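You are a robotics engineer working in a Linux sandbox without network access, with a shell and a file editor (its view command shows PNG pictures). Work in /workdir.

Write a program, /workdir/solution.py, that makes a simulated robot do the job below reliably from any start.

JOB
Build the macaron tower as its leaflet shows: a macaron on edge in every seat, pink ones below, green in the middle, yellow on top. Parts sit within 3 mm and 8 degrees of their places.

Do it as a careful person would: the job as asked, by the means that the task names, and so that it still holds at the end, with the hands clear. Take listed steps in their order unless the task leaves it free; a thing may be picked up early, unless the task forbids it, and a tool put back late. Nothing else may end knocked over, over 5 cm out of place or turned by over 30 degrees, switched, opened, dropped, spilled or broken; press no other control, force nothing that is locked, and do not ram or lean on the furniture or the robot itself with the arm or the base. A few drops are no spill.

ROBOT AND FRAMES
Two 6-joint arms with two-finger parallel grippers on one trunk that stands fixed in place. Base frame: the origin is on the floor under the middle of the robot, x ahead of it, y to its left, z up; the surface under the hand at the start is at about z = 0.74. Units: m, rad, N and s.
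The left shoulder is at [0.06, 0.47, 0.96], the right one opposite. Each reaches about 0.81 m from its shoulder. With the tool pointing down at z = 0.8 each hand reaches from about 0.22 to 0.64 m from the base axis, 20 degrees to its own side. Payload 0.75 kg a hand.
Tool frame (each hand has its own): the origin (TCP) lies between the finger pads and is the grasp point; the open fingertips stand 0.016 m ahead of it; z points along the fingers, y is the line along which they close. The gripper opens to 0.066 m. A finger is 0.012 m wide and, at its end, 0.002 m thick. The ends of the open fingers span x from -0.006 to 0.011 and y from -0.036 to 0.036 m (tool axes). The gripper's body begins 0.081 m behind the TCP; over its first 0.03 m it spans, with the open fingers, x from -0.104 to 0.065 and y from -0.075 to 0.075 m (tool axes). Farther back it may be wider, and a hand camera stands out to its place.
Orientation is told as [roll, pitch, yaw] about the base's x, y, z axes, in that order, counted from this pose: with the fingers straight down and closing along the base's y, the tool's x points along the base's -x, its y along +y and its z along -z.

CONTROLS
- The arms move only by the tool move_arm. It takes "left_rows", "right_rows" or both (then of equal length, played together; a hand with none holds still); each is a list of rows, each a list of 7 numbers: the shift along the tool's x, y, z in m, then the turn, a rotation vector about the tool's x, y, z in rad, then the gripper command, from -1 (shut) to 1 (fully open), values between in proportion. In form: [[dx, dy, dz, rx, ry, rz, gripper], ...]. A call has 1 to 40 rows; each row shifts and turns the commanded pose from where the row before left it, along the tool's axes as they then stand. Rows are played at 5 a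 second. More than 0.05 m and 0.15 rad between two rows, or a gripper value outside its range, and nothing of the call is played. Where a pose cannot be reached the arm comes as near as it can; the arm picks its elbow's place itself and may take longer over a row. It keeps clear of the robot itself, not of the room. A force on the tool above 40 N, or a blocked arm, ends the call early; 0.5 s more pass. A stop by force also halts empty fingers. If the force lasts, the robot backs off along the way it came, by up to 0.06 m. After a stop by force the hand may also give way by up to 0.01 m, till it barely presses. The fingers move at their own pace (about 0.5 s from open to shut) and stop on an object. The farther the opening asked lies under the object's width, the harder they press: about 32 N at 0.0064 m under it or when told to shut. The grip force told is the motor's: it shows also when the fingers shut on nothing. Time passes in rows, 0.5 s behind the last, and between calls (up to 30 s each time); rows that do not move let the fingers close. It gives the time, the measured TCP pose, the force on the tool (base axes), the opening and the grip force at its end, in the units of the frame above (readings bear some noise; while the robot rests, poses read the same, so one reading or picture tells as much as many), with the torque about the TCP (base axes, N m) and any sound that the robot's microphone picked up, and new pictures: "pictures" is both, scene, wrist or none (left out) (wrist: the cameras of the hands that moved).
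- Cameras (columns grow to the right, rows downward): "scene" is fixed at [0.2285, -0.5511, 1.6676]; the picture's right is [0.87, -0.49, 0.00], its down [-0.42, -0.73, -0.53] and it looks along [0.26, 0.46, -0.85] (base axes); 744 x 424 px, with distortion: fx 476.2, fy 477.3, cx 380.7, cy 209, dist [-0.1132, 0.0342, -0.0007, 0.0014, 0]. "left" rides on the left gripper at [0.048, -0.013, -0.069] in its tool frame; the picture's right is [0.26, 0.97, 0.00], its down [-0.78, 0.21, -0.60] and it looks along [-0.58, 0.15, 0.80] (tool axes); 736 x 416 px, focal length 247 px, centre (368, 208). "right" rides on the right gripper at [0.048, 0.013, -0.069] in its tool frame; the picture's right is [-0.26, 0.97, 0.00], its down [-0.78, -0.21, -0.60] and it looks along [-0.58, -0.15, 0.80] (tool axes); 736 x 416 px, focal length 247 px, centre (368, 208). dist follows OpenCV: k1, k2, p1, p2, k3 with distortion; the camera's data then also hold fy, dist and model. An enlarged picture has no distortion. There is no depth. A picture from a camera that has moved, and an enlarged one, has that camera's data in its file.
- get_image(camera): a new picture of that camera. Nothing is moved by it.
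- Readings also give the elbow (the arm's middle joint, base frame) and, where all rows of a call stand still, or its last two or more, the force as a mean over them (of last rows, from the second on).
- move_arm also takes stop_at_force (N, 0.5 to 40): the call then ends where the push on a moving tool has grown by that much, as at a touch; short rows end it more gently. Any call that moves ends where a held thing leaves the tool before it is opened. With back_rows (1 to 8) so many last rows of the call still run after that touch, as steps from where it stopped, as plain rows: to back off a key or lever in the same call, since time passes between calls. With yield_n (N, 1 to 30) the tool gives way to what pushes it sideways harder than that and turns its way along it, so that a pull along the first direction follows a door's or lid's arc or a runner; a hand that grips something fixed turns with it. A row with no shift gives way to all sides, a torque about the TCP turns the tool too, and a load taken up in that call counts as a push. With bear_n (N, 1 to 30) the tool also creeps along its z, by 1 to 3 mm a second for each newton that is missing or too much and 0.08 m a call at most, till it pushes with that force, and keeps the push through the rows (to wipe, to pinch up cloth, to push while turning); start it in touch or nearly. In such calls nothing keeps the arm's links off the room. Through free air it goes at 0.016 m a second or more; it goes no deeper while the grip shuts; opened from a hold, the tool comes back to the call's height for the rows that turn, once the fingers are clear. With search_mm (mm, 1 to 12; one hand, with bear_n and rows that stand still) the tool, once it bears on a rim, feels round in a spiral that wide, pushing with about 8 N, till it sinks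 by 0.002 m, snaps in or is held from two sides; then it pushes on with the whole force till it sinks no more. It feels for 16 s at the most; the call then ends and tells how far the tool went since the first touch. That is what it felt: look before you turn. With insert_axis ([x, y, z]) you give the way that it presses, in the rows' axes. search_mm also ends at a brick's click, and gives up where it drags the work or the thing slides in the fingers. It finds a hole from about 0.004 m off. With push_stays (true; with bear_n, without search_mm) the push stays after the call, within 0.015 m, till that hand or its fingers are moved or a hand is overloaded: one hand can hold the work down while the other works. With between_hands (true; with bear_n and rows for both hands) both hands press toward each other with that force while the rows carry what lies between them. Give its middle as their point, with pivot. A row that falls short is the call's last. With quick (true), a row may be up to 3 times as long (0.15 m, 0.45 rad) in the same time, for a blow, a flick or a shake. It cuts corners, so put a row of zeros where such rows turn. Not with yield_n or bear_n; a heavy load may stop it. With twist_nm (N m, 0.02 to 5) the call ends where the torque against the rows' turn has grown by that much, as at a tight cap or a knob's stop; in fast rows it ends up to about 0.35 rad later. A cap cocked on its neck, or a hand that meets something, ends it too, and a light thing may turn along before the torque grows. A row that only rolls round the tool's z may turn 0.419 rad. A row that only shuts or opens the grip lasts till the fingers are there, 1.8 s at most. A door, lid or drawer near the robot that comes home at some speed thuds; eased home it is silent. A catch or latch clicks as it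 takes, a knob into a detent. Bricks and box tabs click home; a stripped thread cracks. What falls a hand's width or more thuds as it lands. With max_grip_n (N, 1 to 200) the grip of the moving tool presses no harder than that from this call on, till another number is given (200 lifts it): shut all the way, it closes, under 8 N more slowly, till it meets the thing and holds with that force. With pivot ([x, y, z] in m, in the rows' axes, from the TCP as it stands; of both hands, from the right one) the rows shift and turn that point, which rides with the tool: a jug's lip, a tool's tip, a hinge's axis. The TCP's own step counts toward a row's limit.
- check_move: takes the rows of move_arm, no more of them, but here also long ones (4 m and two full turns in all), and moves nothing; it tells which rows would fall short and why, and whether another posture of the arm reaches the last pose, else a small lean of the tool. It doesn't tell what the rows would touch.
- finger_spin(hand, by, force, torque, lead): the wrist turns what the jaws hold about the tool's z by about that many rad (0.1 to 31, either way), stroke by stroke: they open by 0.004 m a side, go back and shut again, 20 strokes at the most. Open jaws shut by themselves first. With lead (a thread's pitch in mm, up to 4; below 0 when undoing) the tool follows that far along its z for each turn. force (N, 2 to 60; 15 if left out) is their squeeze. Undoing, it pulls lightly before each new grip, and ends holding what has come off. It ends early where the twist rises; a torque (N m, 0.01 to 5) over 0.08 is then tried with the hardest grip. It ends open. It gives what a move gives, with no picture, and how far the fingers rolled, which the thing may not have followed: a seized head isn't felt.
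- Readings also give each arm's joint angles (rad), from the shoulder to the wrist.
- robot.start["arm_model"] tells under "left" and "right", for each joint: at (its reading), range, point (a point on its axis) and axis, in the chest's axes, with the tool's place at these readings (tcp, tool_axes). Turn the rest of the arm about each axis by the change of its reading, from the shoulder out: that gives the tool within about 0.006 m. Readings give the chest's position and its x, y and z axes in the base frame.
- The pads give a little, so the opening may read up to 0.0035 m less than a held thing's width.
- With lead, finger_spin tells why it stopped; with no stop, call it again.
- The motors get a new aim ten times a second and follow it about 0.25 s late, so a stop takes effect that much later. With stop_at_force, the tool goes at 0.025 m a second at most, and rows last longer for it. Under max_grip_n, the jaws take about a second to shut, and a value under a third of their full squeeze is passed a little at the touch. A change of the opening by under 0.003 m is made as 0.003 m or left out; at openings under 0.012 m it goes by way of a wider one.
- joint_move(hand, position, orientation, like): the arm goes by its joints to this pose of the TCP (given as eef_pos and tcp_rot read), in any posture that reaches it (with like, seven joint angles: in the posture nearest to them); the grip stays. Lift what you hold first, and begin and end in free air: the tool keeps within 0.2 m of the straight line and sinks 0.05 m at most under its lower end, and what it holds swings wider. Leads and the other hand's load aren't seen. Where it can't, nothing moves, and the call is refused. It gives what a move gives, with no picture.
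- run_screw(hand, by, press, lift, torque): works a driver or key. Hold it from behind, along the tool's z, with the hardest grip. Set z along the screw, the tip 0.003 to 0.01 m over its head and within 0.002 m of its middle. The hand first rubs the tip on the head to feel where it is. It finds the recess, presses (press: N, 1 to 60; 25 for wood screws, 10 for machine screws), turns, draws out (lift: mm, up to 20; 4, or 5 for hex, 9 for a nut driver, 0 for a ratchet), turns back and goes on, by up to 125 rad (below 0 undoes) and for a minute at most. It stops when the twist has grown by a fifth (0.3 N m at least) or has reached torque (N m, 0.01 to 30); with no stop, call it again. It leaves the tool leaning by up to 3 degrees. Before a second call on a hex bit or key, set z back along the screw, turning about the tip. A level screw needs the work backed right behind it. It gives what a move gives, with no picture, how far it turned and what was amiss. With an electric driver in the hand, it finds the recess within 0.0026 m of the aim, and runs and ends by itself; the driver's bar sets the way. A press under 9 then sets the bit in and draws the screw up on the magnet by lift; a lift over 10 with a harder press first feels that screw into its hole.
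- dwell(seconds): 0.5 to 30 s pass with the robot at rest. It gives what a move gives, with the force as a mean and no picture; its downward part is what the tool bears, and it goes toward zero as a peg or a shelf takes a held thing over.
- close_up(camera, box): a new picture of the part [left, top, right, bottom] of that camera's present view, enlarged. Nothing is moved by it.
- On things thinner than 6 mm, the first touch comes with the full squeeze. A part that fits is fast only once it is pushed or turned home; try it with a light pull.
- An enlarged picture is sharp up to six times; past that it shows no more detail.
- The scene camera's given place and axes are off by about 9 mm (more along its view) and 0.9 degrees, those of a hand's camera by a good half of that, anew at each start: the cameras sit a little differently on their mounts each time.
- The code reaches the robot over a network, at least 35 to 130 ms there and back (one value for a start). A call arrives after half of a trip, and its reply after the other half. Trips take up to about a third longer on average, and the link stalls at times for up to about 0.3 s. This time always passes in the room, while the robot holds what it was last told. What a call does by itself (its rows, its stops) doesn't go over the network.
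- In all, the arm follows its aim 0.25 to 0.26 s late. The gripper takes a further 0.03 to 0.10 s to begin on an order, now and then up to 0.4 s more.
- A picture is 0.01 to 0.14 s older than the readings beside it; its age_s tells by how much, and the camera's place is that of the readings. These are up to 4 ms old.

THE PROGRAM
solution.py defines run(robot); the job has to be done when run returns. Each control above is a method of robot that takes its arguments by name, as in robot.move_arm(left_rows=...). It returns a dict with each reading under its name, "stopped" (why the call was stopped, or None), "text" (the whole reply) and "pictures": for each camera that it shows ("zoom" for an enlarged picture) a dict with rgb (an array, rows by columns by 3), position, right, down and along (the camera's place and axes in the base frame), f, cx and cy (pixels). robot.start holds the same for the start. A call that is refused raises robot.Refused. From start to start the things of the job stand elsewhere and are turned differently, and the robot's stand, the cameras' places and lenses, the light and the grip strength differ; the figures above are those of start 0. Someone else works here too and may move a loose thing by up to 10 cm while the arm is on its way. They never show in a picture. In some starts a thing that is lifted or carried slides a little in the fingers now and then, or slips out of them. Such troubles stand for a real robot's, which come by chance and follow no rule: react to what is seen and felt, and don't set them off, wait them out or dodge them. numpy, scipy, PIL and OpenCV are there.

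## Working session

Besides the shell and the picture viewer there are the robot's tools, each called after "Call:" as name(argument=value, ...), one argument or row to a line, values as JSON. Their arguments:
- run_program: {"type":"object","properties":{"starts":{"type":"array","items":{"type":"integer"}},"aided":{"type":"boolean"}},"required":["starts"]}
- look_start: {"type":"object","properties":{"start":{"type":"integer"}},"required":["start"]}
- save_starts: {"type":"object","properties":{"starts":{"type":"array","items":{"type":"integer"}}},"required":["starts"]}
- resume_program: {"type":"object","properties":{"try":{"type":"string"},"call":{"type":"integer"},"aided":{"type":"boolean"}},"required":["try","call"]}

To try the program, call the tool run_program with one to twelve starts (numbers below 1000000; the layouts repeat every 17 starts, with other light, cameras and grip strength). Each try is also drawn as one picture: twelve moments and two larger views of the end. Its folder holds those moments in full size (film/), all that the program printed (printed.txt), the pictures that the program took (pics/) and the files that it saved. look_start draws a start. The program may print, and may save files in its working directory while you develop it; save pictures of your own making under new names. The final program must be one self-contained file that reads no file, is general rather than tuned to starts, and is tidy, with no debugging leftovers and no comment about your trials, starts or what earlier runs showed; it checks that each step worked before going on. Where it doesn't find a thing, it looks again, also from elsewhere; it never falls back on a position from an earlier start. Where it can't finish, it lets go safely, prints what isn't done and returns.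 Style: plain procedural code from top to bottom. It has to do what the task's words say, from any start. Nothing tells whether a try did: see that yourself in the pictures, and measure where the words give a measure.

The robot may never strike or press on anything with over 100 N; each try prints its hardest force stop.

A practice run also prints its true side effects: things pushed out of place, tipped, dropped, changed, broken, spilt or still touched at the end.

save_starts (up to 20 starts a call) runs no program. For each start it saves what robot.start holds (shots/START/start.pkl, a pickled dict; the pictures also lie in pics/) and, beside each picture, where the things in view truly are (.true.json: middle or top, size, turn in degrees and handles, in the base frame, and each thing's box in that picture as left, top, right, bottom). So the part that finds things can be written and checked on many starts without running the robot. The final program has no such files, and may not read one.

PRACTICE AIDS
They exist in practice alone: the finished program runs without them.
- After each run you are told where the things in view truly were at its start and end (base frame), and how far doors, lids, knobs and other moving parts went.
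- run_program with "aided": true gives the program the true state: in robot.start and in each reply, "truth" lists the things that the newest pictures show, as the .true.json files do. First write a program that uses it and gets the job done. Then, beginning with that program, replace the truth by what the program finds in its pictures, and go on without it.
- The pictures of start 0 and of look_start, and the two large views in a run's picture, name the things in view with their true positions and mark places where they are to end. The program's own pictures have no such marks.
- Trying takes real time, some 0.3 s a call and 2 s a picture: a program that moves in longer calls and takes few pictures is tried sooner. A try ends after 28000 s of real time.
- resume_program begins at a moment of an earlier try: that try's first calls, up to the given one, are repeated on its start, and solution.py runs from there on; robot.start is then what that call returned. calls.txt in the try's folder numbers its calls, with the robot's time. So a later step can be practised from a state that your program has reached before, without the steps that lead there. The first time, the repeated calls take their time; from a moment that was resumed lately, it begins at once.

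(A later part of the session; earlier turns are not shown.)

```bash
cd /workdir && cat src/40_arm.py src/50_seeing.py
```

```text
# ---------------------------------------------------------------- the arms

FINGERS_DOWN = rot_y(np.pi)
LOWER_LIMITS = np.array([-3.05, -1.81, 0.2, -3.05, -1.83, -3.05])
UPPER_LIMITS = np.array([3.05, 1.22, 3.1, 3.05, 2.19, 3.05])
FULL_OPENING = 0.066


def tool_pose(hand, q):
    """Forward kinematics; both arms are counted with the right arm's signs."""
    return (pose(hand['shoulder']) @ rot_z(q[0]) @ rot_y(q[1]) @ pose((0.06, 0, 0.3)) @ rot_y(q[2])
            @ pose((0, 0, 0.3)) @ rot_z(q[3]) @ rot_y(q[4]) @ rot_z(q[5]) @ pose((0, 0, 0.1997)))


def joints_for(hand, T, like=None):
    """Inverse kinematics with the elbow up and the wrist as near to like as can be.

    Beyond the arm's length the elbow angle comes out under its limit."""
    wrist = T[:3, 3] - 0.1997 * T[:3, 2] - hand['shoulder']
    upper, kink = np.hypot(0.06, 0.3), np.arctan2(0.06, 0.3)
    bend = np.arccos(np.clip((wrist @ wrist - upper ** 2 - 0.09) / (0.6 * upper), -1, 1))
    waist = np.arctan2(wrist[1], wrist[0])
    lift = np.arctan2(norm(wrist[:2]), wrist[2]) - np.arctan2(0.3 * np.sin(bend), upper + 0.3 * np.cos(bend)) - kink
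    M = (rot_z(waist) @ rot_y(lift + bend + kink))[:3, :3].T @ T[:3, :3]
    postures = [np.array([waist, lift, bend + kink, np.arctan2(s * M[1, 2], s * M[0, 2]),
                          s * np.arccos(np.clip(M[2, 2], -1, 1)), np.arctan2(s * M[2, 1], -s * M[2, 0])]) for s in (1, -1)]
    return min(postures, key=lambda q: abs(q[3] - (0 if like is None else like[3])))


def within_limits(q):
    return q.clip(LOWER_LIMITS + 0.02, UPPER_LIMITS - 0.02)


def note_readings(hand, reply):
    side = hand['side']
    T = np.eye(4)
    T[:3, :3] = Rotation.from_euler('xyz', reply[side + '_tcp_rot']).as_matrix()
    T[:3, 3] = reply[side + '_eef_pos']
    like = np.delete(reply[side + '_joint angles'], 2) * np.where([1, 0, 0, 1, 0, 1], -hand['sign'], 1)
    hand.update(read=T @ FINGERS_DOWN, opening=reply[side + '_opening'], reply=reply)
    hand['q'] = joints_for(hand, hand['read'], like)


def new_hand(robot, side):
    start = robot.start
    hand = {'robot': robot, 'side': side, 'sign': 1 if side == 'left' else -1, 'grip': 1.0, 'bias': np.eye(4),
            'shoulder': np.array(start['chest position']) + start['arm_model'][side]['point'][1],
            'lag': np.array([[0, 14, 8, 0, 0, 0], [5, 13.5, 7.5, 2.5, 2, 5]]).T * 0.001,
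            'doubt': np.array([np.diag([0.006, 0.003]) ** 2] * 6), 'anchored': False, 'held': None}
    note_readings(hand, start)
    lens = view_of(start['pictures'][side])
    hand.update(command=hand['read'], lens=lens, given=inv(hand['read']) @ lens['pose'])
    return hand


def play(hand, poses, **options):
    """Plays the commanded poses as rows; tells whether all were played."""
    for first in range(0, len(poses), 40):
        rows = []
        for T in poses[first:first + 40]:
            step = inv(hand['command']) @ T
            rows.append([*step[:3, 3].tolist(), *turn_of(step).tolist(), hand['grip']])
            hand['command'] = T
        reply = hand['robot'].move_arm(**{hand['side'] + '_rows': rows}, **options)
        note_readings(hand, reply)
        if reply['stopped'] or 'out of reach' in reply['text']:
            hand.update(command=hand['read'], anchored=False)
            if 'left the tool' in reply['text']:
                hand['held'] = None
            return False
    return True


def anchor(hand):
    """Gives the arm its present pose outright, so that the rows count from a known command again."""
    robot, side = hand['robot'], hand['side']
    T = tool_pose(hand, within_limits(hand['q'] - hand['lag'][:, 0]))
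    angles = Rotation.from_matrix((T @ FINGERS_DOWN)[:3, :3]).as_euler('xyz')
    try:
        reply = robot.joint_move(hand=side, position=T[:3, 3].tolist(), orientation=angles.tolist(),
                                 like=list(hand['reply'][side + '_joint angles']))
    except robot.Refused:
        trace('anchor refused')
        return
    note_readings(hand, reply)
    hand.update(command=hand['read'] if reply['stopped'] else T, anchored=not reply['stopped'])


def rows_between(hand, q_from, q_to, speed):
    """Commanded poses along a straight line in joint space, at a speed of the TCP in m/s."""
    line = [tool_pose(hand, q_from + (q_to - q_from) * t) for t in np.linspace(0, 1, 9)]
    steps = [inv(a) @ b for a, b in zip(line, line[1:])]
    count = int(8 * max(max(norm(s[:3, 3]) * 5 / speed, norm(turn_of(s)) / min(0.14, 2 * speed)) for s in steps)) + 1
    return [tool_pose(hand, q_from + (q_to - q_from) * k / count) for k in range(1, count + 1)]


def follow(hand, path, speed, learn=True, **options):
    """Takes the joints' readings along a path.

    A joint rests off its command by its sag, and by its friction against the way it came. Both are taken up
    beforehand, and a Kalman filter learns them from where the joint ends (but not from a stretched elbow)."""
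    q, command, poses = hand['q'], joints_for(hand, hand['command'], hand['q']), []
    travelled = norm(path[-1][:3] - q[:3]) + 0.3 * np.abs(path[-1] - q)
    for goal in map(within_limits, path):
        way = np.c_[np.ones(6), -np.clip((goal - q) / 0.002, -1, 1)]
        lag = (hand['lag'] * way).sum(1)
        poses += rows_between(hand, command, q - lag, 0.2) + rows_between(hand, q - lag, goal - lag, speed)
        q, command = goal, goal - lag
    played = play(hand, poses, **options)
    if played and learn:
        hand['doubt'][:, 0, 0] += (0.01 * travelled) ** 2 + 0.0005 ** 2
        hand['doubt'][:, 1, 1] += (0.001 * travelled) ** 2
        spread = np.einsum('jab,jb->ja', hand['doubt'], way)
        variance = (spread * way).sum(1) + 0.002 ** 2
        gain = spread / variance[:, None]
        surprise, folding = hand['q'] - q, np.array([0, -0.5, 1, 0, -0.5, 0])
        surprise -= folding * surprise[2] * np.exp(-(q[2] / 0.7) ** 4)
        hand['lag'] += gain * surprise.clip(-3 * variance ** 0.5, 3 * variance ** 0.5)[:, None]
        hand['doubt'] -= gain[:, :, None] * spread[:, None, :]
    return played


def tool_now(hand):
    """Where the tool truly is, as far as the last look tells."""
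    return hand['read'] @ hand['bias']


def joints_to(hand, T, like=None):
    return joints_for(hand, T @ inv(hand['bias']), hand['q'] if like is None else like)


def glide(hand, T, speed=0.04, **options):
    """A short move straight to a pose."""
    return follow(hand, [joints_to(hand, T)], speed, **options)


def line_up(hand, T, onward, tolerance=1 * MM):
    """Comes to a pose so that every joint's friction is already set for the move onward from there."""
    goal = joints_to(hand, T)
    before = goal - np.where(joints_to(hand, onward) > goal, 0.005, -0.005)
    for _ in range(3):
        if not (follow(hand, [before], 0.05) and follow(hand, [goal], 0.05)):
            return False
        if norm((tool_now(hand) - T)[:3, 3]) < tolerance:
            break
    trace('lined', inv(T) @ tool_now(hand))
    return True


def set_grip(hand, opening, force=200):
    hand['grip'] = float(np.clip(2 * opening / FULL_OPENING - 1, -1, 1))
    return play(hand, [hand['command']] * 3, max_grip_n=force)


def holds(hand):
    """Whether the fingers are still shut on something of the right width; if not, the hand counts as empty."""
    if hand['held'] is not None and abs(hand['opening'] - hand['width']) > 3.5 * MM:
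        hand['held'] = None
    return hand['held'] is not None


def back_off(hand, way, distances):
    start = tool_now(hand)
    return all(glide(hand, pose(way * distance) @ start, max(0.04, 2 * distance)) for distance in distances)


def strain(hand, T):
    """How near the joints come to their limits at a pose, or the wrist to being straight; over 1 is too near."""
    q = joints_to(hand, T, np.zeros(6))
    room = np.minimum(q - LOWER_LIMITS, UPPER_LIMITS - q) / [0.1, 0.1, 0.22, 1.3, 0.08, 0.2]
    return float(np.exp(1 - room.min()) + 0.7 * np.exp(-(q[4] / 0.3) ** 2))


def travel(hand, T, height, speed=0.2):
    """Goes up to a height, across, and down to a pose."""
    def high(P):
        return within_limits(joints_to(hand, raised(P, max(0, height - P[2, 3])), np.zeros(6)))

    hand['bias'] = np.eye(4)
    first, last = high(tool_now(hand)), high(T)
    if not hand['anchored']:
        follow(hand, [first], 0.1, learn=False)
        anchor(hand)
    middle = high(tool_pose(hand, (first + last) / 2))
    if np.abs(middle - (first + last) / 2).max() > 0.5:
        middle = (first + last) / 2
    return follow(hand, [first, middle, last, joints_to(hand, T, np.zeros(6))], speed)


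def rest(hand, height, inward=10 * DEG):
    """Folds the arm in front of its shoulder."""
    T = pose((*hand['shoulder'][:2], 1.0)) @ rot_z(-hand['sign'] * inward) @ pose((0.26, 0, 0)) @ FINGERS_DOWN
    return norm((tool_now(hand) - T)[:3, 3]) < 0.03 or travel(hand, T, height, 0.25)


# ---------------------------------------------------------------- the things, and seeing them

UPRIGHT_SPREAD = [0.01, 0.01, 0.004, 0.01, 0.01, 0.1]
FREE_SPREAD = [0.02] * 3 + [0.1] * 3
SEEN, WELL_SEEN = 0.42, 0.52


def new_thing(kind, T, colour=None):
    """A thing knows the colours in its seats, and the group of things with which it is stacked."""
    thing = {**kind, 'pose': T, 'filled': [colour] * len(kind['seats']), 'fallen': kind is STRAY}
    thing['group'] = [thing]
    return thing


def is_stray(thing):
    return thing['name'] == STRAY['name']


def standing(world):
    """The things that stand upright on the table."""
    return [thing for thing in world['things'] if thing is thing['group'][0] and not thing['fallen']]


def pieces_of(things, skip=(None, None)):
    """The (shape, pose) pairs of things and their macarons, but for the one in the seat (thing, index) that is skipped.

    Macarons in a tier lie too loosely to be measured by."""
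    pieces = []
    for thing in things:
        form = MACARON if thing['name'] == 'rack' else blank(MACARON)
        pieces += [(thing['shape'], thing['pose'])]
        pieces += [(form, thing['pose'] @ seat) for k, seat in enumerate(thing['seats'])
                   if thing['filled'][k] and not (thing is skip[0] and k == skip[1])]
    return pieces


def form_of(thing):
    """The shape of a thing's whole group, in the thing's frame."""
    return joined([(piece, inv(thing['pose']) @ T) for piece, T in pieces_of(thing['group'])])


def move_group(thing, T):
    change = T @ inv(thing['pose'])
    for member in thing['group']:
        member['pose'] = change @ member['pose']


def in_hand(hand):
    """The (shape, pose) pairs of the fingers and of what they hold."""
    tool = tool_now(hand)
    return [(finger_shape(hand['opening']), tool)] + ([(hand['load'], tool @ hand['held'])] if hand['held'] is not None else [])


def calibrate(hand, picture):
    """Finds where the hand's camera truly sits, from the fingers in its picture."""
    view, fingers = {**view_of(picture), 'pose': hand['given']}, finger_shape(hand['opening'])
    shifts = cube(16 * MM, 1 * MM)
    T = pose(shifts[edge_scores(view, edge_maps(view, 3), fingers, np.eye(4), shifts).argmax()])
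    T, score = fit(view, fingers, T, [0.005] * 3 + [0.006] * 3)
    hand['mount'] = inv(T) @ hand['given']
    trace('calibrate', hand['side'], T, score)
    return score > 0.55


def box_around(view, point, radius):
    """The part of a view that shows a ball, in the picture's proportions."""
    size = np.array(view['rgb'].shape[1::-1])
    middle, depth = project(view, point)
    half = size / 2 * np.clip(2 * radius * view['f'] / max(depth, 0.05) / size[1], 1 / 6, 1)
    middle = middle.clip(half, size - half)
    return np.r_[middle - half, middle + half].round().astype(int).tolist()


def snapshot(hand, point=None, radius=None):
    """A view from the hand's camera; with a point and a radius, enlarged to that ball."""
    robot, side = hand['robot'], hand['side']
    if point is None:
        view = view_of(robot.get_image(camera=side)['pictures'][side])
    else:
        whole = {**hand['lens'], 'pose': tool_now(hand) @ hand['mount']}
        view = view_of(robot.close_up(camera=side, box=box_around(whole, point, radius))['pictures']['zoom'])
    hand['read'] = view['pose'] @ inv(hand['given'])
    hand['q'] = joints_for(hand, hand['read'], hand['q'])
    return {**view, 'pose': tool_now(hand) @ hand['mount']}


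def locate(view, form, T, reach, yaws, others=(), heights=(-0.006, 0, 0.006), count=2):
    """The best fit of a shape near the pose T, and its score; a fit that shows far less of it than T counts less."""
    def shown(P):
        return outline(view, form, P, others)[:, 13].sum() + 1

    starts = search(view, form, T, reach, yaws, others, heights, 3 * MM if reach < 0.05 else 4 * MM, count)
    fits = [fit(view, form, start, FREE_SPREAD, others, (6, 4, 2, 0)) for start in starts]
    return best_of((P, score * min(1, 2.5 * shown(P) / shown(T))) for P, score in fits)


def upright(T, height):
    return pose((T[0, 3], T[1, 3], height)) @ rot_z(yaw_of(T))


def yaws_for(kind, limit=np.pi):
    """Turns up to a limit, close enough for a search of that kind of thing."""
    limit = min(limit, kind['period'] / 2)
    return np.linspace(-limit, limit, 2 * int(np.ceil(limit * kind['radius'] / (15 * MM))) + 1)


def measure(hand, view, thing, others=(), reach=0.018, wider=True):
    """Measures a thing against the hand, and gives the view in the hand's corrected frame, or None.

    A thing that hasn't fallen stands upright at a known height, so any tilt or rise is the error of the hand's readings."""
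    tool, known, form, others = tool_now(hand), thing['pose'], form_of(thing), [*in_hand(hand), *others]
    T, score = locate(view, form, known, 0.018, np.array([-5, 0, 5]) * DEG, others)
    for limit, doubt in ((12 * DEG, 0), (np.pi, 0.1)):
        if wider and (score < WELL_SEEN or (reach > 0.018 and not doubt)):
            P, found = locate(view, form, known, 0.13, yaws_for(thing, limit), others, (-0.008, 0.008), 4)
            T, score = (P, found) if found > score + doubt else (T, score)
    trace('look', thing['name'], inv(known) @ T, score, view=view, form=form, at=T, others=others)
    change = upright(T, 0) @ inv(T)
    change[:3, 3] = tool[:3, 3] - change[:3, :3] @ tool[:3, 3]
    change = np.eye(4) if thing['fallen'] else raised(change, known[2, 3] - (change @ T)[2, 3])
    bias = hand['bias'] @ inv(tool) @ change @ tool
    if score < SEEN or norm(turn_of(bias)) > 12 * DEG or norm(bias[:3, 3]) > 0.025:
        return None
    move_group(thing, change @ T)
    hand['bias'] = bias
    return {**view, 'pose': change @ view['pose']}


def viewpoint(hand, point, height, swing, back):
    """A pose from which the hand's camera shows a point between the open fingers."""
    away = point - hand['shoulder']
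    back = max(back, norm(away[:2]) - 0.53)
    return pose((*point[:2], height)) @ rot_z(azimuth_of(away) + swing) @ pose((-back, 0, 0)) @ FINGERS_DOWN


def safe_height(world):
    """A height at which the TCP takes a macaron over everything."""
    return max(thing['pose'][2, 3] + thing['height'] for thing in world['things']) + 0.07


def nearer_first(world, point):
    return sorted(world['hands'], key=lambda hand: norm(point - hand['shoulder']))


def make_room(world, hand):
    """Takes the other arm out of a hand's way."""
    for other in world['hands']:
        if other is not hand:
            rest(other, safe_height(world))


def hover(hand, world, point, rise=0, swing=0, back=0):
    """Takes a hand to where its camera looks down at a point."""
    height = max(safe_height(world), 0.92) + rise
    make_room(world, hand)
    travel(hand, viewpoint(hand, point, height, swing, back), height)
    if hand['held'] is None and hand['grip'] < 1:
        set_grip(hand, FULL_OPENING)


VIEWPOINTS = ((0.03, 0, 0.03), (0, 0.3, 0.17), (0.04, -0.4, 0.15), (0.06, 0, 0.22))


def inspect(hand, world, thing, enough=lambda view: True):
    """Looks at a thing from some way off, and again from elsewhere till it is seen well enough."""
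    for way in VIEWPOINTS:
        hover(hand, world, thing['pose'][:3, 3], *way)
        view = measure(hand, snapshot(hand), thing, reach=0.13)
        if view and enough(view):
            return True
    return False


def overviews(world, middle):
    """Views of the table, each with a function that enlarges it: the scene camera's, then the nearer hand's."""
    robot = world['robot']
    for inward in (65 * DEG, -10 * DEG):
        for hand in world['hands']:
            rest(hand, max(1.0, safe_height(world)), inward)
        view = view_of(robot.get_image(camera='scene')['pictures']['scene'])
        yield view, lambda point, radius: view_of(
            robot.close_up(camera='scene', box=box_around(view, point, radius))['pictures']['zoom'])
    for aside in (-0.15, 0.15):
        point = middle + (0, aside, 0)
        hand = nearer_first(world, point)[0]
        hover(hand, world, point, 0.12, 0, 0.05)
        yield snapshot(hand), lambda point, radius: snapshot(hand, point, radius)


def spot(world, thing):
    """Searches a thing's whole part of the table for it."""
    form, (middle, reach) = form_of(thing), thing['region']
    for view, enlarge in overviews(world, middle):
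        starts = search(view, form, pose(middle), reach, yaws_for(thing), step=5 * MM, count=6)
        fits = [fit(view, form, T, UPRIGHT_SPREAD, scatters=(2, 0)) for T in starts]
        for T, rough in sorted(fits, key=lambda result: -result[1])[:3]:
            zoom = enlarge(raised(T, 0.02)[:3, 3], 1.3 * thing['radius'])
            T, score = locate(zoom, form, T, 0.012, np.array([-6, 0, 6]) * DEG, heights=(0,))
            trace('scene', thing['name'], T, rough, score, view=zoom, form=form)
            if score > WELL_SEEN:
                move_group(thing, upright(T, TABLE))
                return True
    return False


def find(hand, world, thing, enough=lambda view: True):
    """Inspects a thing where it was, and if it isn't there, wherever it is spotted."""
    return inspect(hand, world, thing, enough) or (
        hand['held'] is None and spot(world, thing['group'][0]) and inspect(hand, world, thing, enough))


def read_key(hand, thing):
    """Turns a tier's pose by whole seats till the model's peg lies on the true one; tells whether that is clear."""
    top = pose((0, 0, thing['column']))
    view = snapshot(hand, (thing['pose'] @ top)[:3, 3], 0.03)
    turns = [rot_z(angle) for angle in np.arange(0, 119 * DEG, thing['period'])]
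    scores = [fit(view, PEG, thing['pose'] @ top @ turn, [0.001] * 3 + [0.005] * 3, blur=1.5)[1]
              for turn in turns]
    thing['pose'] = thing['pose'] @ turns[np.argmax(scores)]
    trace('key', thing['name'], np.array(scores), view=view, form=PEG, at=thing['pose'] @ top)
    return max(scores) > 1.2 * sorted(scores)[-2]
```

```bash
cd /workdir && cat src/55_colours.py src/58_reaching.py
```

```text
# ---------------------------------------------------------------- seeing macarons

SHELL_POINTS = MACARON_SOLID[abs(MACARON_SOLID[:, 1]) > 7 * MM]
AXES = [rot_z(azimuth) @ rot_x(rise * DEG) for rise, count, span in ((90, 1, 2), (62, 6, 2), (32, 10, 2), (0, 6, 1))
        for azimuth in np.arange(count) * span * np.pi / count]


def shell_pixels(view, T, others, points=SHELL_POINTS):
    """Rows and columns at which the view shows the shells of a macaron at the pose T."""
    pixels = project(view, apply(T, 0.92 * points))[0]
    shown = in_picture(view, pixels) & ~hidden(apply(T, points), view['pose'][:3, 3], [(MACARON, T), *others])
    return tuple(pixels[shown].round().astype(int).T[::-1])


def cast_of(view):
    """How far each pixel is off the greys and browns: below 0 for pink, above 0 for green and yellow."""
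    cast = np.log(cv2.GaussianBlur(view['rgb'].astype(np.float32), (0, 0), 0.8) + 10) @ np.float32([-0.58, 1, -0.42])
    return cast - np.median(cast)


def read_tints(hand, view, rack, tints):
    """Notes the cast and the coolness of the macarons in a full rack; tells whether all are known.

    Glare is left out, and the coolest pixels count, since the table throws a warm light on the others."""
    for k, seat in enumerate(rack['seats']):
        others = in_hand(hand) + pieces_of([rack], (rack, k))
        pixels = shell_pixels(view, rack['pose'] @ seat, others, SHELL_POINTS[SHELL_POINTS[:, 2] > 0])
        colours = view['rgb'][pixels]
        fair = colours.max(1) < 240
        if tints[k] is None and len(colours) > 40 and fair.sum() > 7:
            tints[k] = np.median(cast_of(view)[pixels][fair]), np.percentile(np.log(colours[fair] + 10.0) @ [-1, 0.6, 0.4], 90)
    return None not in tints


def colour_map(view, colour):
    """How much each pixel has the cast of that colour, from 0 to 1."""
    return np.clip((-10 if colour == 'pink' else 10) * cast_of(view) - 0.4, 0, 1)


def colour_share(view, colour, T, others):
    """How much of a macaron at the pose T has that colour in the view, or None where it is hidden."""
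    values = colour_map(view, colour)[shell_pixels(view, T, others)]
    return values.mean() if len(values) > 25 else None


def freedom(slack, reach=(0.005, 0.005, 0.005)):
    """The spread for the fit of a macaron, which looks the same however it is turned about its axis."""
    return [*reach, slack, 1e-4, slack]


def fit_macaron(view, colour, starts, shifts, others, spread, possible=lambda T: True):
    """The best fit of a macaron that lies shifted from one of the start poses, and its score.

    A fit counts less where it lacks the colour, or where most of it would be hidden."""
    blur = np.clip(1.5 * MM * view['f'] / norm((starts[0] - view['pose'])[:3, 3]), 1, 6)
    maps = edge_maps(view, blur) + edge_maps({'rgb': np.dstack([30 * colour_map(view, colour)] * 3)}, blur)
    scores = np.array([edge_scores(view, maps, LONE_MACARON, T, shifts, others) for T in starts])
    fits = [(starts[0], 0)]
    for k in np.argsort(-scores.max(1))[:12]:
        start = pose(shifts[scores[k].argmax()]) @ starts[k]
        T, score = fit(view, LONE_MACARON, start, spread, others, (8, 4, 2, 0))
        if possible(T):
            shown = len(outline(view, LONE_MACARON, T, others)) / (len(outline(view, LONE_MACARON, T)) + 1)
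            fits.append((T, score * min(1, (colour_share(view, colour, T, others) or 0) / 0.7) * min(1, shown / 0.6)))
    return best_of(fits)


def see_held(hand, view, around):
    """Measures how the macaron lies between the fingers, which keep it in their middle."""
    tool, others = tool_now(hand), in_hand(hand)[:1] + around
    start = tool @ pose((0, -hand['held'][1, 3], 0)) @ hand['held']
    spread = freedom(0.06, np.where(abs(hand['held'][1, :3]) > 0.8, 0.0005, 0.004))
    T, score = fit(view, LONE_MACARON, start, spread, others, (10, 6, 3, 0))
    if score < 0.66:
        shifts = cube(18 * MM, 2 * MM)
        shifts = shifts[shifts[:, 1] == 0] @ tool[:3, :3].T
        starts = [start @ rot_x(a) @ rot_z(b) for a in (0, -0.3, 0.3) for b in (0, -0.3, 0.3)]
        T, score = best_of([(T, score + 0.03), fit_macaron(view, hand['colour'], starts, shifts, others, spread)])
    trace('held', inv(start) @ T, (inv(tool) @ T)[:3, 3], score, view=view, form=LONE_MACARON, at=T, others=others)
    if score > 0.45:
        hand['held'] = inv(tool) @ T


def see_stray(hand, world, stray):
    """Measures a stray macaron against the hand, and gives the view; one that isn't seen counts as missing again."""
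    nearest = min(standing(world), key=lambda thing: norm((thing['pose'] - stray['pose'])[:2, 3]) - thing['radius'])
    before, view = nearest['pose'], snapshot(hand)
    if norm((before - stray['pose'])[:2, 3]) < nearest['radius'] + 0.06 and measure(hand, view, nearest, wider=False):
        stray['pose'] = nearest['pose'] @ inv(before) @ stray['pose']
    if not stray['filled'][0]:
        return view
    view, known = snapshot(hand, stray['pose'][:3, 3], 0.06), stray['pose']
    others = in_hand(hand) + pieces_of(nearest['group'])
    spread = freedom(1e-4 if abs(known[2, 1]) > 0.9999 else 0.05)
    T, score = best_of([fit_macaron(view, stray['filled'][0], [known], cube(reach, reach / 8), others, spread)
                        for reach in (8 * MM, 24 * MM)])
    trace('stray', inv(known) @ T, score, view=view, form=LONE_MACARON, at=T, others=others)
    if score < 0.35:
        stray['filled'][0] = None
        return None
    stray['pose'] = T
    return view


def sits_well(hand, view, thing, index, colour):
    """Whether a macaron of that colour is in its place in a seat; its distance from the camera is measured less well."""
    place, others = thing['pose'] @ thing['seats'][index], in_hand(hand) + pieces_of(thing['group'], (thing, index))
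    T, score = fit(view, LONE_MACARON, place, freedom(0.08, [0.003] * 3), others, (6, 3, 0))
    shift, ray = (T - place)[:3, 3], (T - view['pose'])[:3, 3]
    shift -= 0.65 * ray * (shift @ ray) / (ray @ ray)
    share = colour_share(view, colour, T, others) or 0
    trace('seated', thing['name'], index, inv(place) @ T, round(norm(shift) / MM, 1), share, score, view=view, form=LONE_MACARON, at=T, others=others)
    return score > 0.5 and share > 0.5 and norm(shift) < 3 * MM and norm(turn_of(inv(place) @ T)) < 8 * DEG


def count_seats(hand, view, tier, shares):
    """Notes how well each seat of a tier shows its macaron's colour; tells whether all do."""
    for k, seat in enumerate(tier['seats']):
        share = colour_share(view, tier['filled'][k], tier['pose'] @ seat, in_hand(hand) + pieces_of(tier['group'], (tier, k)))
        shares[k] = max(shares[k], share or 0)
    trace('count', tier['name'], np.array(shares))
    return min(shares) > 0.6


def odd_patches(hand, world, colour, point):
    """Directions from the hand's camera to patches of a colour, near a point, for which no known macaron accounts."""
    view = snapshot(hand)
    patches = colour_map(view, colour)
    for thing in sorted(standing(world), key=lambda thing: -norm(thing['pose'][:3, 3] - point)):
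        seen = norm((thing['pose'][:3, 3] - point)[:2]) < thing['radius'] + 0.2 and measure(hand, view, thing, wider=False)
        view = seen or view
        for member in thing['group']:
            for seat, held in zip(member['seats'], member['filled']):
                pixels, depth = project(view, apply(member['pose'] @ seat, MACARON_SOLID * (1.1 if seen else 2)))
                if held and depth.min() > 0.02:
                    cv2.fillConvexPoly(patches, cv2.convexHull(pixels.round().astype(np.int32)), 0)
    trace('patches', view={**view, 'rgb': (view['rgb'] * (0.35 + 0.65 * patches[..., None])).astype(np.uint8)}, form=MACARON, at=np.eye(4))
    patches, eye, rays = cv2.GaussianBlur(patches, (0, 0), 4), view['pose'][:3, 3], []
    while patches.max() > 0.5 and len(rays) < 4:
        row, column = np.unravel_index(patches.argmax(), patches.shape)
        part = cv2.connectedComponents(np.uint8(patches > 0.8 * patches.max()))[1]
        rows, columns = np.nonzero(part == part[row, column])
        middle = np.array([columns.mean(), rows.mean()])
        patches[cv2.dilate(np.uint8(part == part[row, column]), np.ones((13, 13))) > 0] = 0
        ray = view['pose'][:3, :3] @ np.r_[(middle - view['centre']) / view['f'], 1]
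        if ray[2] < 0 and norm((eye + ray * (TABLE - eye[2]) / ray[2] - point)[:2]) < 0.22:
            rays.append(ray / -ray[2])
    return rays


def stray_along(hand, world, colour, ray):
    """The pose of a macaron that lies in a direction from the hand's camera, or None, and the view of it."""
    eye, pieces = (tool_now(hand) @ hand['mount'])[:3, 3], pieces_of(world['things'])
    places = np.array([eye + ray * (eye[2] - z) for z in np.arange(TABLE + 0.012, safe_height(world) - 0.03, 0.012)])
    room = np.minimum(gaps(places, pieces), places[:, 2] - TABLE)
    places = places[(room > 0) & (room < 0.028)]
    if not len(places):
        return None, None
    view = snapshot(hand, places[0], 0.08)
    others = in_hand(hand) + [(form, T) for form, T in pieces if norm(places - T[:3, 3]).min() < 0.16]

    def clearances(T):
        points = apply(T, np.vstack([MACARON_SOLID, 0.6 * MACARON_SOLID, np.zeros(3)]))
        return gaps(points, others).min(), points[:, 2].min() - TABLE

    def at_rest(T):
        things, table = clearances(T)
        stable = things < 6 * MM or (table < 12 * MM and not 0.3 < abs(T[2, 1]) < 0.9999)
        return stable and things > -6 * MM and table > -12 * MM

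    shifts = cube(18 * MM, 3 * MM)
    shifts = shifts[abs(shifts @ ray / norm(ray)) < 4 * MM]
    (flat, flat_score), (T, score) = (
        fit_macaron(view, colour, [pose(place) @ axis for place in places for axis in axes], shifts, others, freedom(slack), at_rest)
        for axes, slack in ((AXES[:1], 1e-4), (AXES, 0.25)))
    if flat_score > 0.87 * score:
        T, score = flat, flat_score
    trace('STRAY?', T[:3, 3], T[:3, 1], np.array(clearances(T)), score, flat_score, view=view, form=LONE_MACARON, at=T, others=others)
    things, table = clearances(T)
    return (None if score < 0.53 else T if things < 6 * MM else pose(ray * table) @ T), view


def find_macaron(world, tier, colour):
    """Searches the table for a macaron that is missing, outward from where it was last."""
    points = [np.array([x, y, TABLE]) for x in (0.27, 0.45, 0.63) for y in np.arange(-0.5, 0.51, 0.2)]
    last = np.r_[world['last place'][:2], TABLE]
    for point in [last] + sorted(points, key=lambda point: norm(point - last)):
        hand = nearer_first(world, point)[0]
        hover(hand, world, point, 0.04, 0, 0.02)
        for ray in odd_patches(hand, world, colour, point):
            T, view = stray_along(hand, world, colour, ray)
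            if T is None or any(norm(T[:3, 3] - place) < 0.03 for place in world['out of reach']):
                continue
            for thing in (tier, *world['racks']):
                for k, seat in enumerate(thing['seats']):
                    near = not thing['filled'][k] and norm((thing['pose'] @ seat - T)[:3, 3]) < 12 * MM
                    if near and sits_well(hand, view, thing, k, colour):
                        thing['filled'][k] = colour
                        return True
            world['things'].append(new_thing(STRAY, T, colour))
            return True
    return False


# ---------------------------------------------------------------- reaching for things

TOO_HARD = 2.6
STAND = blank(shape([box((-100, 205), (-600, 600), (700, 828))], 1))


def cheapest(options, *costs):
    """The option with the least sum of the costs, and that sum; a later cost is only worked out where it may decide."""
    queue = [(0, 0, k) for k in range(len(options))]
    while queue:
        total, done, k = heapq.heappop(queue)
        if done == len(costs):
            return options[k], total
        heapq.heappush(queue, (total + costs[done](*options[k]), done + 1, k))
    return None, np.inf


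def crowding(T, opening, obstacles):
    """How near the hand comes to the table or an obstacle, on the scale of strain; farther back it needs more room."""
    form, obstacles = hand_shape(opening), [(STAND, np.eye(4)), *obstacles]
    own = form['edges'][:, :3]
    theirs = np.vstack([apply(inv(T) @ P, piece['edges'][::2, :3]) for piece, P in obstacles])
    room = np.r_[np.minimum(gaps(apply(T, own), obstacles), apply(T, own)[:, 2] - TABLE), gaps(theirs, [(form, np.eye(4))])]
    depth = np.clip(-np.r_[own[:, 2], theirs[:, 2]], 0, 0.15)
    return 0.5 * np.exp(-(room - 0.08 * depth).min() / (2.5 * MM))


def far_from(world, T):
    """The pose at a safe height from which the tool comes to T along its own axis."""
    return T @ pose((0, 0, max(0, safe_height(world) - T[2, 3]) / min(T[2, 2], -0.6)))


def creep(hand, T, tolerance):
    """A short move among things; tells whether nothing held the tool back."""
    return glide(hand, T) and norm((tool_now(hand) - T)[:3, 3]) < tolerance


def home_in(hand, world, thing, goal, back):
    """Brings the tool to the pose goal() at a thing; the last part comes from the side back of it.

    That part only begins when a new look bears out that the tool is lined up for it."""
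    end, blocks = goal(), 0
    if not travel(hand, far_from(world, pose(2 * back) @ end), safe_height(world)):
        return False
    for attempt in range(10):
        view = see_stray(hand, world, thing) if is_stray(thing) else measure(hand, snapshot(hand), thing)
        if view and hand['held'] is not None:
            see_held(hand, view, pieces_of(thing['group']))
        change, end = inv(end) @ goal(), goal()
        if not view or norm(change[:3, 3]) > 0.035 or norm(turn_of(change)) > 25 * DEG or blocks == 2:
            return False
        start = pose(back) @ end
        miss, leeway = (tool_now(hand) - start)[:3, 3], 1 + attempt / 3
        trace('miss', inv(start) @ tool_now(hand))
        miss -= 0.6 * back * (miss @ back) / (back @ back)
        if attempt == 0:
            moved = follow(hand, [joints_to(hand, pose(share * back) @ end) for share in (2, 1.3)], 0.12)
        elif attempt == 1 or norm(miss) > leeway * MM or norm(turn_of(inv(start) @ tool_now(hand))) > (1 + leeway) * DEG:
            moved = line_up(hand, start, end)
        elif creep(hand, pose(0.45 * back) @ end, 6 * MM) and creep(hand, end, 4.5 * MM):
            trace('end', inv(end) @ tool_now(hand))
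            return norm((tool_now(hand) - end)[:3, 3]) < 2.5 * MM or hand['held'] is not None or glide(hand, end)
        else:
            trace('BLOCKED', inv(end) @ tool_now(hand))
            moved, blocks = glide(hand, pose(1.3 * back) @ end), blocks + 1
        if not moved:
            return False
    return False


def grab(hand, load, held, width, force):
    """Shuts the fingers on a shape that lies at the pose held in the tool frame; tells whether they have it."""
    before = hand['opening']
    set_grip(hand, 0, force)
    hand.update(load=load, held=held, width=width, taken=hand['read'])
    trace('grip', hand['opening'])
    if not holds(hand):
        set_grip(hand, before)
    return hand['held'] is not None


def let_go(hand, opening):
    hand['held'] = None
    set_grip(hand, opening)


def put_back(hand, world):
    """Sets down what a hand still holds where it was taken from."""
    if holds(hand):
        travel(hand, raised(hand['taken'], 0.025), safe_height(world) + 0.02, 0.15)
        line_up(hand, raised(hand['taken'], 0.02), hand['taken'])
        glide(hand, raised(hand['taken'], 2 * MM), learn=False)
        let_go(hand, hand['width'] + 12 * MM)
        back_off(hand, UP, (0.015, 0.04))
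```

```bash
cd /workdir && cat src/60_macarons.py src/70_tiers.py src/90_run.py
```

```text
# ---------------------------------------------------------------- moving macarons

SOFT_GRIP = 3.5
# A hold has the tool's pose in the macaron's frame, its width, and the openings on the way to it and on letting it go.
HOLDS = [{'tool': FINGERS_DOWN @ pose((-4 * MM, 0, -17.5 * MM)),
          'width': 23 * MM, 'before': 37 * MM, 'after': 29 * MM, 'penalty': 0}]
HOLDS += [{'tool': rot_x(tilt) @ rot_z(90 * DEG) @ FINGERS_DOWN @ pose((-4 * MM, 0, (3 * np.sin(tilt) ** 2 - 14) * MM)),
           'width': 41 * MM, 'before': 51 * MM, 'after': 47 * MM, 'penalty': 0.5} for tilt in np.arange(-75, 91, 15) * DEG]
# The turns that leave a macaron as it is.
TURNS = [rot_z(flip) @ rot_y(spin) for flip in (0, np.pi) for spin in np.arange(0, 360, 10) * DEG]


def way_out(thing, index, T):
    """The direction in which the tool at the pose T leaves a seat."""
    up = UP if is_stray(thing) else (thing['pose'] @ thing['seats'][index])[:3, 2]
    up = up - T[:3, 1] * (up @ T[:3, 1])
    return up / norm(up)


def best_turn(hand, world, thing, index, tool, opening):
    """The turn of the macaron in a seat that suits the arm and leaves the hand most room, and its cost."""
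    seat = thing['seats'][index]
    obstacles = pieces_of(world['things'], (thing, index))

    def effort(_, T):
        near = pose(0.044 * way_out(thing, index, T)) @ T
        return max(strain(hand, T), strain(hand, near)) + 0.1 * strain(hand, far_from(world, near))

    options = [(turn, thing['pose'] @ seat @ turn @ tool) for turn in TURNS]
    option, cost = cheapest([(turn, T) for turn, T in options if T[2, 2] < -np.cos(56 * DEG)],
                            lambda _, T: 0.5 * np.arccos(min(1, -T[2, 2])) ** 2 + T[2, 1] ** 2,
                            effort, lambda _, T: crowding(T, opening, obstacles))
    return (option[0], cost) if cost < TOO_HARD else (None, np.inf)


def free_spots(world):
    """The roomiest places between the racks at which a macaron can be laid flat."""
    right, left = sorted(rack['pose'][1, 3] for rack in world['racks'])
    points = np.array([(x, y, TABLE + 18 * MM) for x in np.arange(0.3, 0.61, 0.05) for y in np.linspace(right, left, 9)])
    room = gaps(points, pieces_of(world['things']), 0.09)
    return [new_thing(STRAY, pose(points[k]) @ rot_x(90 * DEG))
            for k in np.argsort(0.05 * points[:, 0] - room)[:4] if room[k] > 0.04]


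def best_target(hand, world, tier, hold, detour):
    """The best (thing, index, penalty) for a macaron in that hold, and its cost.

    That is the empty seat nearest to the hand's side, or another; or else a place from which it can be gripped anew."""
    empty = sorted((k for k, colour in enumerate(tier['filled']) if not colour),
                   key=lambda k: -hand['sign'] * (tier['pose'] @ tier['seats'][k])[1, 3])
    targets = [(tier, k, 0 if k == empty[0] else 0.5) for k in empty]
    for rack in world['racks']:
        taken = np.array([seat[:3, 3] for seat, colour in zip(SLOTS, rack['filled']) if colour]).reshape(-1, 3)
        targets += [(rack, k, detour + 0.2 * (norm(taken - seat[:3, 3]) < 0.05).sum())
                    for k, seat in enumerate(SLOTS) if not rack['filled'][k]]
    targets += [(spot, 0, 2 * detour + 1) for spot in free_spots(world)]
    return cheapest(targets, lambda thing, k, penalty: penalty,
                    lambda thing, k, _: best_turn(hand, world, thing, k, hold['tool'], hold['after'])[1])


def take(hand, world, thing, index, hold):
    """Lifts a macaron out of its seat; tells whether the fingers got there."""
    grasp = thing['seats'][index] @ best_turn(hand, world, thing, index, hold['tool'], hold['before'])[0] @ hold['tool']
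    up = way_out(thing, index, thing['pose'] @ grasp)
    set_grip(hand, hold['before'])
    if not home_in(hand, world, thing, lambda: thing['pose'] @ grasp, 0.022 * up):
        return False
    hand['colour'], thing['filled'][index] = thing['filled'][index], None
    grab(hand, MACARON, inv(hold['tool']), hold['width'], SOFT_GRIP)
    back_off(hand, up, (0.012, 0.03))
    return True


def put(hand, world, thing, index, hold):
    """Sets the held macaron into a seat, and notes it there if it sits well; tells whether it was let go."""
    turn = best_turn(hand, world, thing, index, hold['tool'], hold['after'])[0]
    place = thing['seats'][index] @ turn
    up = way_out(thing, index, thing['pose'] @ place @ hold['tool'])

    def goal():
        deeper = (inv(hold['tool']) - hand['held'])[2, 3]
        return pose(up * np.clip(deeper, 1.5 * MM, 6 * MM)) @ thing['pose'] @ place @ inv(hand['held'])

    if not home_in(hand, world, thing, goal, 0.021 * up):
        return False
    let_go(hand, hold['after'])
    back_off(hand, up, (0.012, 0.035))
    if not is_stray(thing):
        thing['filled'][index] = hand['colour']
        view = measure(hand, snapshot(hand), thing)
        if not (view and sits_well(hand, view, thing, index, hand['colour'])):
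            trace('BADLY SEATED', thing['name'], index)
            thing['filled'][index] = None
    return True


def move_macaron(world, tier, source, index, tries):
    """Moves a macaron to the tier, or to where it can be gripped better; tells whether there is a way to try."""
    detour = (0.8 if is_stray(source) else 1.6) + 0.3 * tries
    nearer = nearer_first(world, (source['pose'] @ source['seats'][index])[:3, 3])[0]
    (hand, hold), cost = cheapest(
        [(hand, hold) for hand in world['hands'] for hold in HOLDS],
        lambda hand, hold: hold['penalty'] + 0.3 * (hand is not nearer),
        lambda hand, hold: best_turn(hand, world, source, index, hold['tool'], hold['before'])[1],
        lambda hand, hold: best_target(hand, world, tier, hold, detour)[1])
    trace('plan', hand['side'], [h is hold for h in HOLDS].index(True), cost)
    if cost == np.inf:
        if is_stray(source):
            world['out of reach'].append(source['pose'][:3, 3])
            source['filled'][0] = None
        return is_stray(source)
    make_room(world, hand)
    if not take(hand, world, source, index, hold):
        trace('TAKE FAILED')
        if not (is_stray(source) or find(hand, world, source)):
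            return False
    for _ in range(4):
        if not holds(hand):
            break
        (thing, k, _), cost = best_target(hand, world, tier, hold, detour)
        trace('target', thing['name'], k, cost)
        if cost == np.inf or put(hand, world, thing, k, hold):
            break
        trace('PUT FAILED', hand['opening'], tool_now(hand))
        if holds(hand) and not is_stray(thing):
            find(hand, world, thing)
    put_back(hand, world)
    world['last place'] = tool_now(hand)[:3, 3] + 0.03 * tool_now(hand)[:3, 2]
    return True


def recount(world, tier):
    """Looks at all seats of a filled tier, and notes those as empty that don't show their macaron."""
    hand, shares = nearer_first(world, tier['pose'][:3, 3])[0], [0] * len(tier['seats'])
    inspect(hand, world, tier, lambda view: count_seats(hand, view, tier, shares))
    tier['filled'] = [colour if share > 0.3 else None for colour, share in zip(tier['filled'], shares)]
    world['last place'] = tier['pose'][:3, 3]


def fill(world, tier, colour):
    """Fills the seats of a tier with the macarons of a colour; one that is missing is searched for and comes first."""
    tries, counted = 0, False
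    while tries < 12:
        world['things'] = [thing for thing in world['things'] if not is_stray(thing) or thing['filled'][0]]
        sources = [(thing, k) for thing in [*filter(is_stray, world['things']), *world['racks']]
                   for k, held in enumerate(thing['filled']) if held == colour]
        empty = tier['filled'].count(None)
        trace('=====', colour, empty, len(sources), tries, world=world)
        if not empty and counted:
            return True
        if not empty:
            recount(world, tier)
            counted = True
        elif len(sources) < empty:
            trace('LOST', world['last place'], post=world)
            if not find_macaron(world, tier, colour):
                return False
        else:
            if not (keep_base_near(world) and move_macaron(world, tier, *sources[0], tries)):
                return False
            tries = 0 if tier['filled'].count(None) < empty else tries + 1
    return False


# ---------------------------------------------------------------- moving the base and the tiers

COLUMN_WIDTH, COLUMN_OPENING, FIRM_GRIP = 28 * MM, 54 * MM, 25


def grip_column(hand, world, thing, ends):
    """Grips a column so that the arm also gets it to one of the end poses; gives that pose's number, or None."""
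    facing = azimuth_of(thing['pose'][:3, 3] - hand['shoulder']) - yaw_of(thing['pose'])
    obstacles = pieces_of(world['things'])
    options = [(pose((0, 0, thing['column'] - 10 * MM)) @ rot_z(facing + swing) @ rot_y(-tilt) @ FINGERS_DOWN
                @ pose((-4 * MM, 0, -2 * MM)), k, 0.3 * tilt ** 2 + 0.1 * swing ** 2)
               for tilt in np.arange(0, 66, 5) * DEG for swing in np.arange(-60, 61, 15) * DEG for k in range(len(ends))]
    (grasp, number, _), cost = cheapest(
        options, lambda grasp, k, penalty: penalty,
        lambda grasp, k, _: max(strain(hand, raised(T @ grasp, rise)) for T in (thing['pose'], ends[k]) for rise in (0, 0.04)),
        lambda grasp, k, _: crowding(thing['pose'] @ grasp, COLUMN_OPENING, obstacles))
    trace('column', cost, grasp)
    set_grip(hand, COLUMN_OPENING)
    if cost > TOO_HARD or not home_in(hand, world, thing, lambda: thing['pose'] @ grasp, -0.028 * (thing['pose'] @ grasp)[:3, 2]):
        return None
    if grab(hand, thing['shape'], inv(tool_now(hand)) @ thing['pose'], COLUMN_WIDTH, FIRM_GRIP):
        return number
    leave_column(hand)
    return None


def leave_column(hand):
    glide(hand, tool_now(hand), learn=False)
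    let_go(hand, COLUMN_OPENING)
    back_off(hand, -tool_now(hand)[:3, 2], (0.02, 0.06))


def building_place(world):
    """The place nearest to both shoulders to which the base can slide without touching anything."""
    base = world['base']
    start = base['pose'][:3, 3]
    around = np.vstack([apply(thing['pose'], thing['shape']['edges'][:, :3] if thing['shape']['hulls'] else MACARON_SOLID)[:, :2]
                        for thing in world['things'] if thing is not base])
    least = min(base['radius'] + 0.02, norm(around - start[:2]).min() - 2 * MM)

    def free(place):
        return all(norm(around - (start + t * (place - start))[:2]).min() > least for t in np.linspace(0, 1, 20))

    places = [start] + [np.array([x, y, TABLE]) for x in np.arange(0.33, 0.7, 0.01) for y in np.arange(-0.2, 0.2, 0.01)]
    places.sort(key=lambda place: max(norm(place - hand['shoulder']) for hand in world['hands']))
    return next(place for place in places if free(place))


def slide_base(hand, world):
    """Slides the base, which is too heavy to lift, to the building place."""
    base = world['base']
    if grip_column(hand, world, base, [pose(building_place(world) - base['pose'][:3, 3]) @ base['pose']]) is None:
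        return
    start, shift = tool_now(hand), building_place(world) - base['pose'][:3, 3]
    path = [joints_to(hand, pose(t * shift) @ start) for t in np.linspace(0, 1, int(norm(shift) / 0.04) + 2)[1:]]
    follow(hand, path, 0.03, learn=False)
    trace('slid', shift, (tool_now(hand) - start)[:3, 3], hand['reply']['stopped'], hand['reply'][hand['side'] + '_force'])
    move_group(base, pose((tool_now(hand) - start)[:3, 3] * [1, 1, 0]) @ base['pose'])
    leave_column(hand)


def keep_base_near(world):
    """Brings the base to where both hands reach all its seats, as long as its column is free; tells whether it is seen."""
    base = world['base']
    if len(base['group']) > 1 or norm(base['pose'][:3, 3] - world['site']) < 0.045:
        return True
    hand = nearer_first(world, base['pose'][:3, 3])[0]
    for attempt in range(4):
        if not find(hand, world, base):
            return False
        if attempt == 3 or norm(building_place(world) - base['pose'][:3, 3]) < 0.04:
            break
        slide_base(hand, world)
    world['site'] = base['pose'][:3, 3].copy()
    return True


def watch(eye, hand, below, tier, expected):
    """Measures from the other hand how a tier stands over the one below; gives its pose, or None."""
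    carrier = (hand_shape(hand['opening']), tool_now(hand))
    view = snapshot(eye, raised(below['pose'], 0.03)[:3, 3], 0.11)
    view = measure(eye, view, below, [carrier, (tier['shape'], expected)], wider=False)
    if not view:
        return None
    others = [carrier, *in_hand(eye)]
    T, score = locate(view, tier['shape'], expected, 0.021, np.array([-6, 0, 6]) * DEG, others, (-0.009, -0.003, 0.003, 0.009))
    trace('watch', inv(expected) @ T, score, view=view, form=tier['shape'], at=T, others=others)
    return T if score > SEEN else None


def lower_onto_peg(hand, eye, tier, below, key):
    """Lines the carried tier up over the peg and lowers it; tells whether it is home."""
    def offset():
        T = watch(eye, hand, below, tier, tool_now(hand) @ hand['held']) if holds(hand) else None
        if T is not None:
            hand['held'] = inv(tool_now(hand)) @ T
            trace('off', inv(below['pose'] @ key) @ T)
            return inv(below['pose'] @ key) @ T

    for _ in range(8):
        off = offset()
        if off is None:
            return False
        end = below['pose'] @ key @ inv(hand['held'])
        if not line_up(hand, raised(end, 0.016), end, 0.7 * MM):
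            return False
        if norm(off[:3, 3] - 0.016 * UP) > 4 * MM or norm(turn_of(off)) > 2 * DEG:
            continue
        for heights, engaged in (((0.012, 0.006), 9.5 * MM), ((-0.002,), 5 * MM)):
            off = offset() if all(glide(hand, raised(end, height), learn=height > 0.01) for height in heights) else None
            if off is None:
                return False
            if off[2, 3] > engaged or norm(off[:2, 3]) > 3 * MM:
                break
        else:
            return True
        glide(hand, raised(end, 0.02))
    return False


def carry_tier(hand, eye, world, tier, below, key, swing):
    """Carries the gripped tier onto the peg, while the other hand's camera watches; tells whether it is home."""
    point = below['pose'][:3, 3]
    back_off(hand, UP, (0.015, 0.04))
    travel(eye, viewpoint(eye, point, point[2] + 0.17, swing, 0.25), safe_height(world))
    set_grip(eye, FULL_OPENING)
    return (holds(hand) and measure(eye, snapshot(eye, point + 0.03 * UP, 0.16), below, reach=0.13)
            and travel(hand, raised(below['pose'] @ key, 0.035) @ inv(hand['held']), safe_height(world) + 0.02, 0.15)
            and lower_onto_peg(hand, eye, tier, below, key))


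def stack(world, tier, below):
    """Sets a tier onto the peg of the one below."""
    keys = [pose((0, 0, below['column'])) @ rot_z(k * 120 * DEG) for k in range(3)]
    if not keep_base_near(world):
        return False
    for swing in (0, 0, 0.35, -0.35, 0.2, -0.2):
        hand, eye = nearer_first(world, tier['pose'][:3, 3])
        if not ((tier['fallen'] or find(hand, world, below, lambda view: read_key(hand, below)))
                and find(hand, world, tier, lambda view: tier['name'] == TOP['name'] or read_key(hand, tier))):
            return False
        number = grip_column(hand, world, tier, [below['pose'] @ key for key in keys])
        if number is None:
            continue
        if not carry_tier(hand, eye, world, tier, below, keys[number], swing):
            trace('TIER FAILED', hand['opening'], tool_now(hand), post=world)
            put_back(hand, world)
            continue
        leave_column(hand)
        rest(hand, safe_height(world) + 0.07)
        T = watch(eye, hand, below, tier, below['pose'] @ keys[number])
        tier.update(pose=below['pose'] @ keys[number] if T is None else T, fallen=True)
        off = inv(below['pose'] @ keys[number]) @ tier['pose']
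        trace('off', off)
        if T is not None and norm(off[:3, 3]) < 2.5 * MM and norm(turn_of(off)) < 4 * DEG:
            tier.update(pose=below['pose'] @ keys[number], fallen=False, group=below['group'])
            below['group'].append(tier)
            return True
    return False


# ---------------------------------------------------------------- the job

def new_world(robot):
    """The hands and the things, each with the part of the table on which it is searched for."""
    things = []
    for kind, x, y, reach in ((RACK, 0.5, 0.28, 0.28), (RACK, 0.5, -0.28, 0.28), (BASE, 0.55, 0, 0.28),
                              (MIDDLE, 0.6, 0, 0.49), (TOP, 0.6, 0, 0.49)):
        things.append(new_thing(kind, pose((x, y, TABLE)), 'unknown' if kind is RACK else None))
        things[-1]['region'] = np.array([x, y, TABLE]), reach
    return {'robot': robot, 'hands': [new_hand(robot, side) for side in ('left', 'right')], 'things': things,
            'racks': things[:2], 'base': things[2], 'middle': things[3], 'top': things[4], 'site': np.zeros(3),
            'out of reach': []}


def ready_hand(hand, world):
    """Calibrates a hand's camera, if need be again before another background."""
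    robot, side = hand['robot'], hand['side']
    for inward in np.array([10, 40, -10, 65]) * DEG:
        if calibrate(hand, robot.get_image(camera=side)['pictures'][side]):
            return True
        rest(hand, 1.0, inward)
    return False


def sort_colours(world):
    """Tells the macarons' colours apart; the pink ones of each rack set the balance of its camera."""
    tints = [[None] * len(SLOTS) for _ in world['racks']]
    for hand, rack, noted in zip(world['hands'], world['racks'], tints):
        if not find(hand, world, rack, lambda view: read_tints(hand, view, rack, noted)):
            return False
    cast, coolness = np.moveaxis(tints, 2, 0)
    pink = cast < np.median(cast)
    coolness = coolness - (coolness * pink).sum(1, keepdims=True) / pink.sum(1, keepdims=True).clip(1)
    yellow = ~pink & (coolness <= np.sort(coolness[~pink])[len(TOP['seats']) - 1])
    trace('shades', cast, coolness)
    for rack, colours in zip(world['racks'], np.where(pink, 'pink', np.where(yellow, 'yellow', 'green'))):
        rack['filled'] = colours.tolist()
    return True


def build(world):
    """Takes the leaflet's steps in their order; gives the names of those that aren't done."""
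    steps = [('calibrating the cameras', lambda: all(ready_hand(hand, world) for hand in world['hands'])),
             ('finding the parts', lambda: all(spot(world, thing) for thing in world['things'])),
             ('sorting the macarons', lambda: sort_colours(world)),
             ('the base', lambda: keep_base_near(world)),
             ('the pink macarons', lambda: fill(world, world['base'], 'pink')),
             ('the middle tier', lambda: stack(world, world['middle'], world['base'])),
             ('the green macarons', lambda: fill(world, world['middle'], 'green')),
             ('the top tier', lambda: stack(world, world['top'], world['middle'])),
             ('the yellow macarons', lambda: fill(world, world['top'], 'yellow'))]
    for number, (name, step) in enumerate(steps):
        if number < world.get('step', 0): continue  # trace
        world['step'] = number  # trace
        trace('#####', name, world=world)
        try:
            done = step()
        except world['robot'].Refused as refusal:
            print('A call was refused:', refusal)
            done = False
        if not done:
            return [name for name, _ in steps[number:]]
    return []


def finish(world, left_over):
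    for hand in world['hands']:
        put_back(hand, world)
        rest(hand, safe_height(world))
    trace('END', post=world)
    print('Not done: ' + ', '.join(left_over) + '.' if left_over else 'The tower is built.')


def run(robot):
    world = new_world(robot)
    finish(world, build(world))
```

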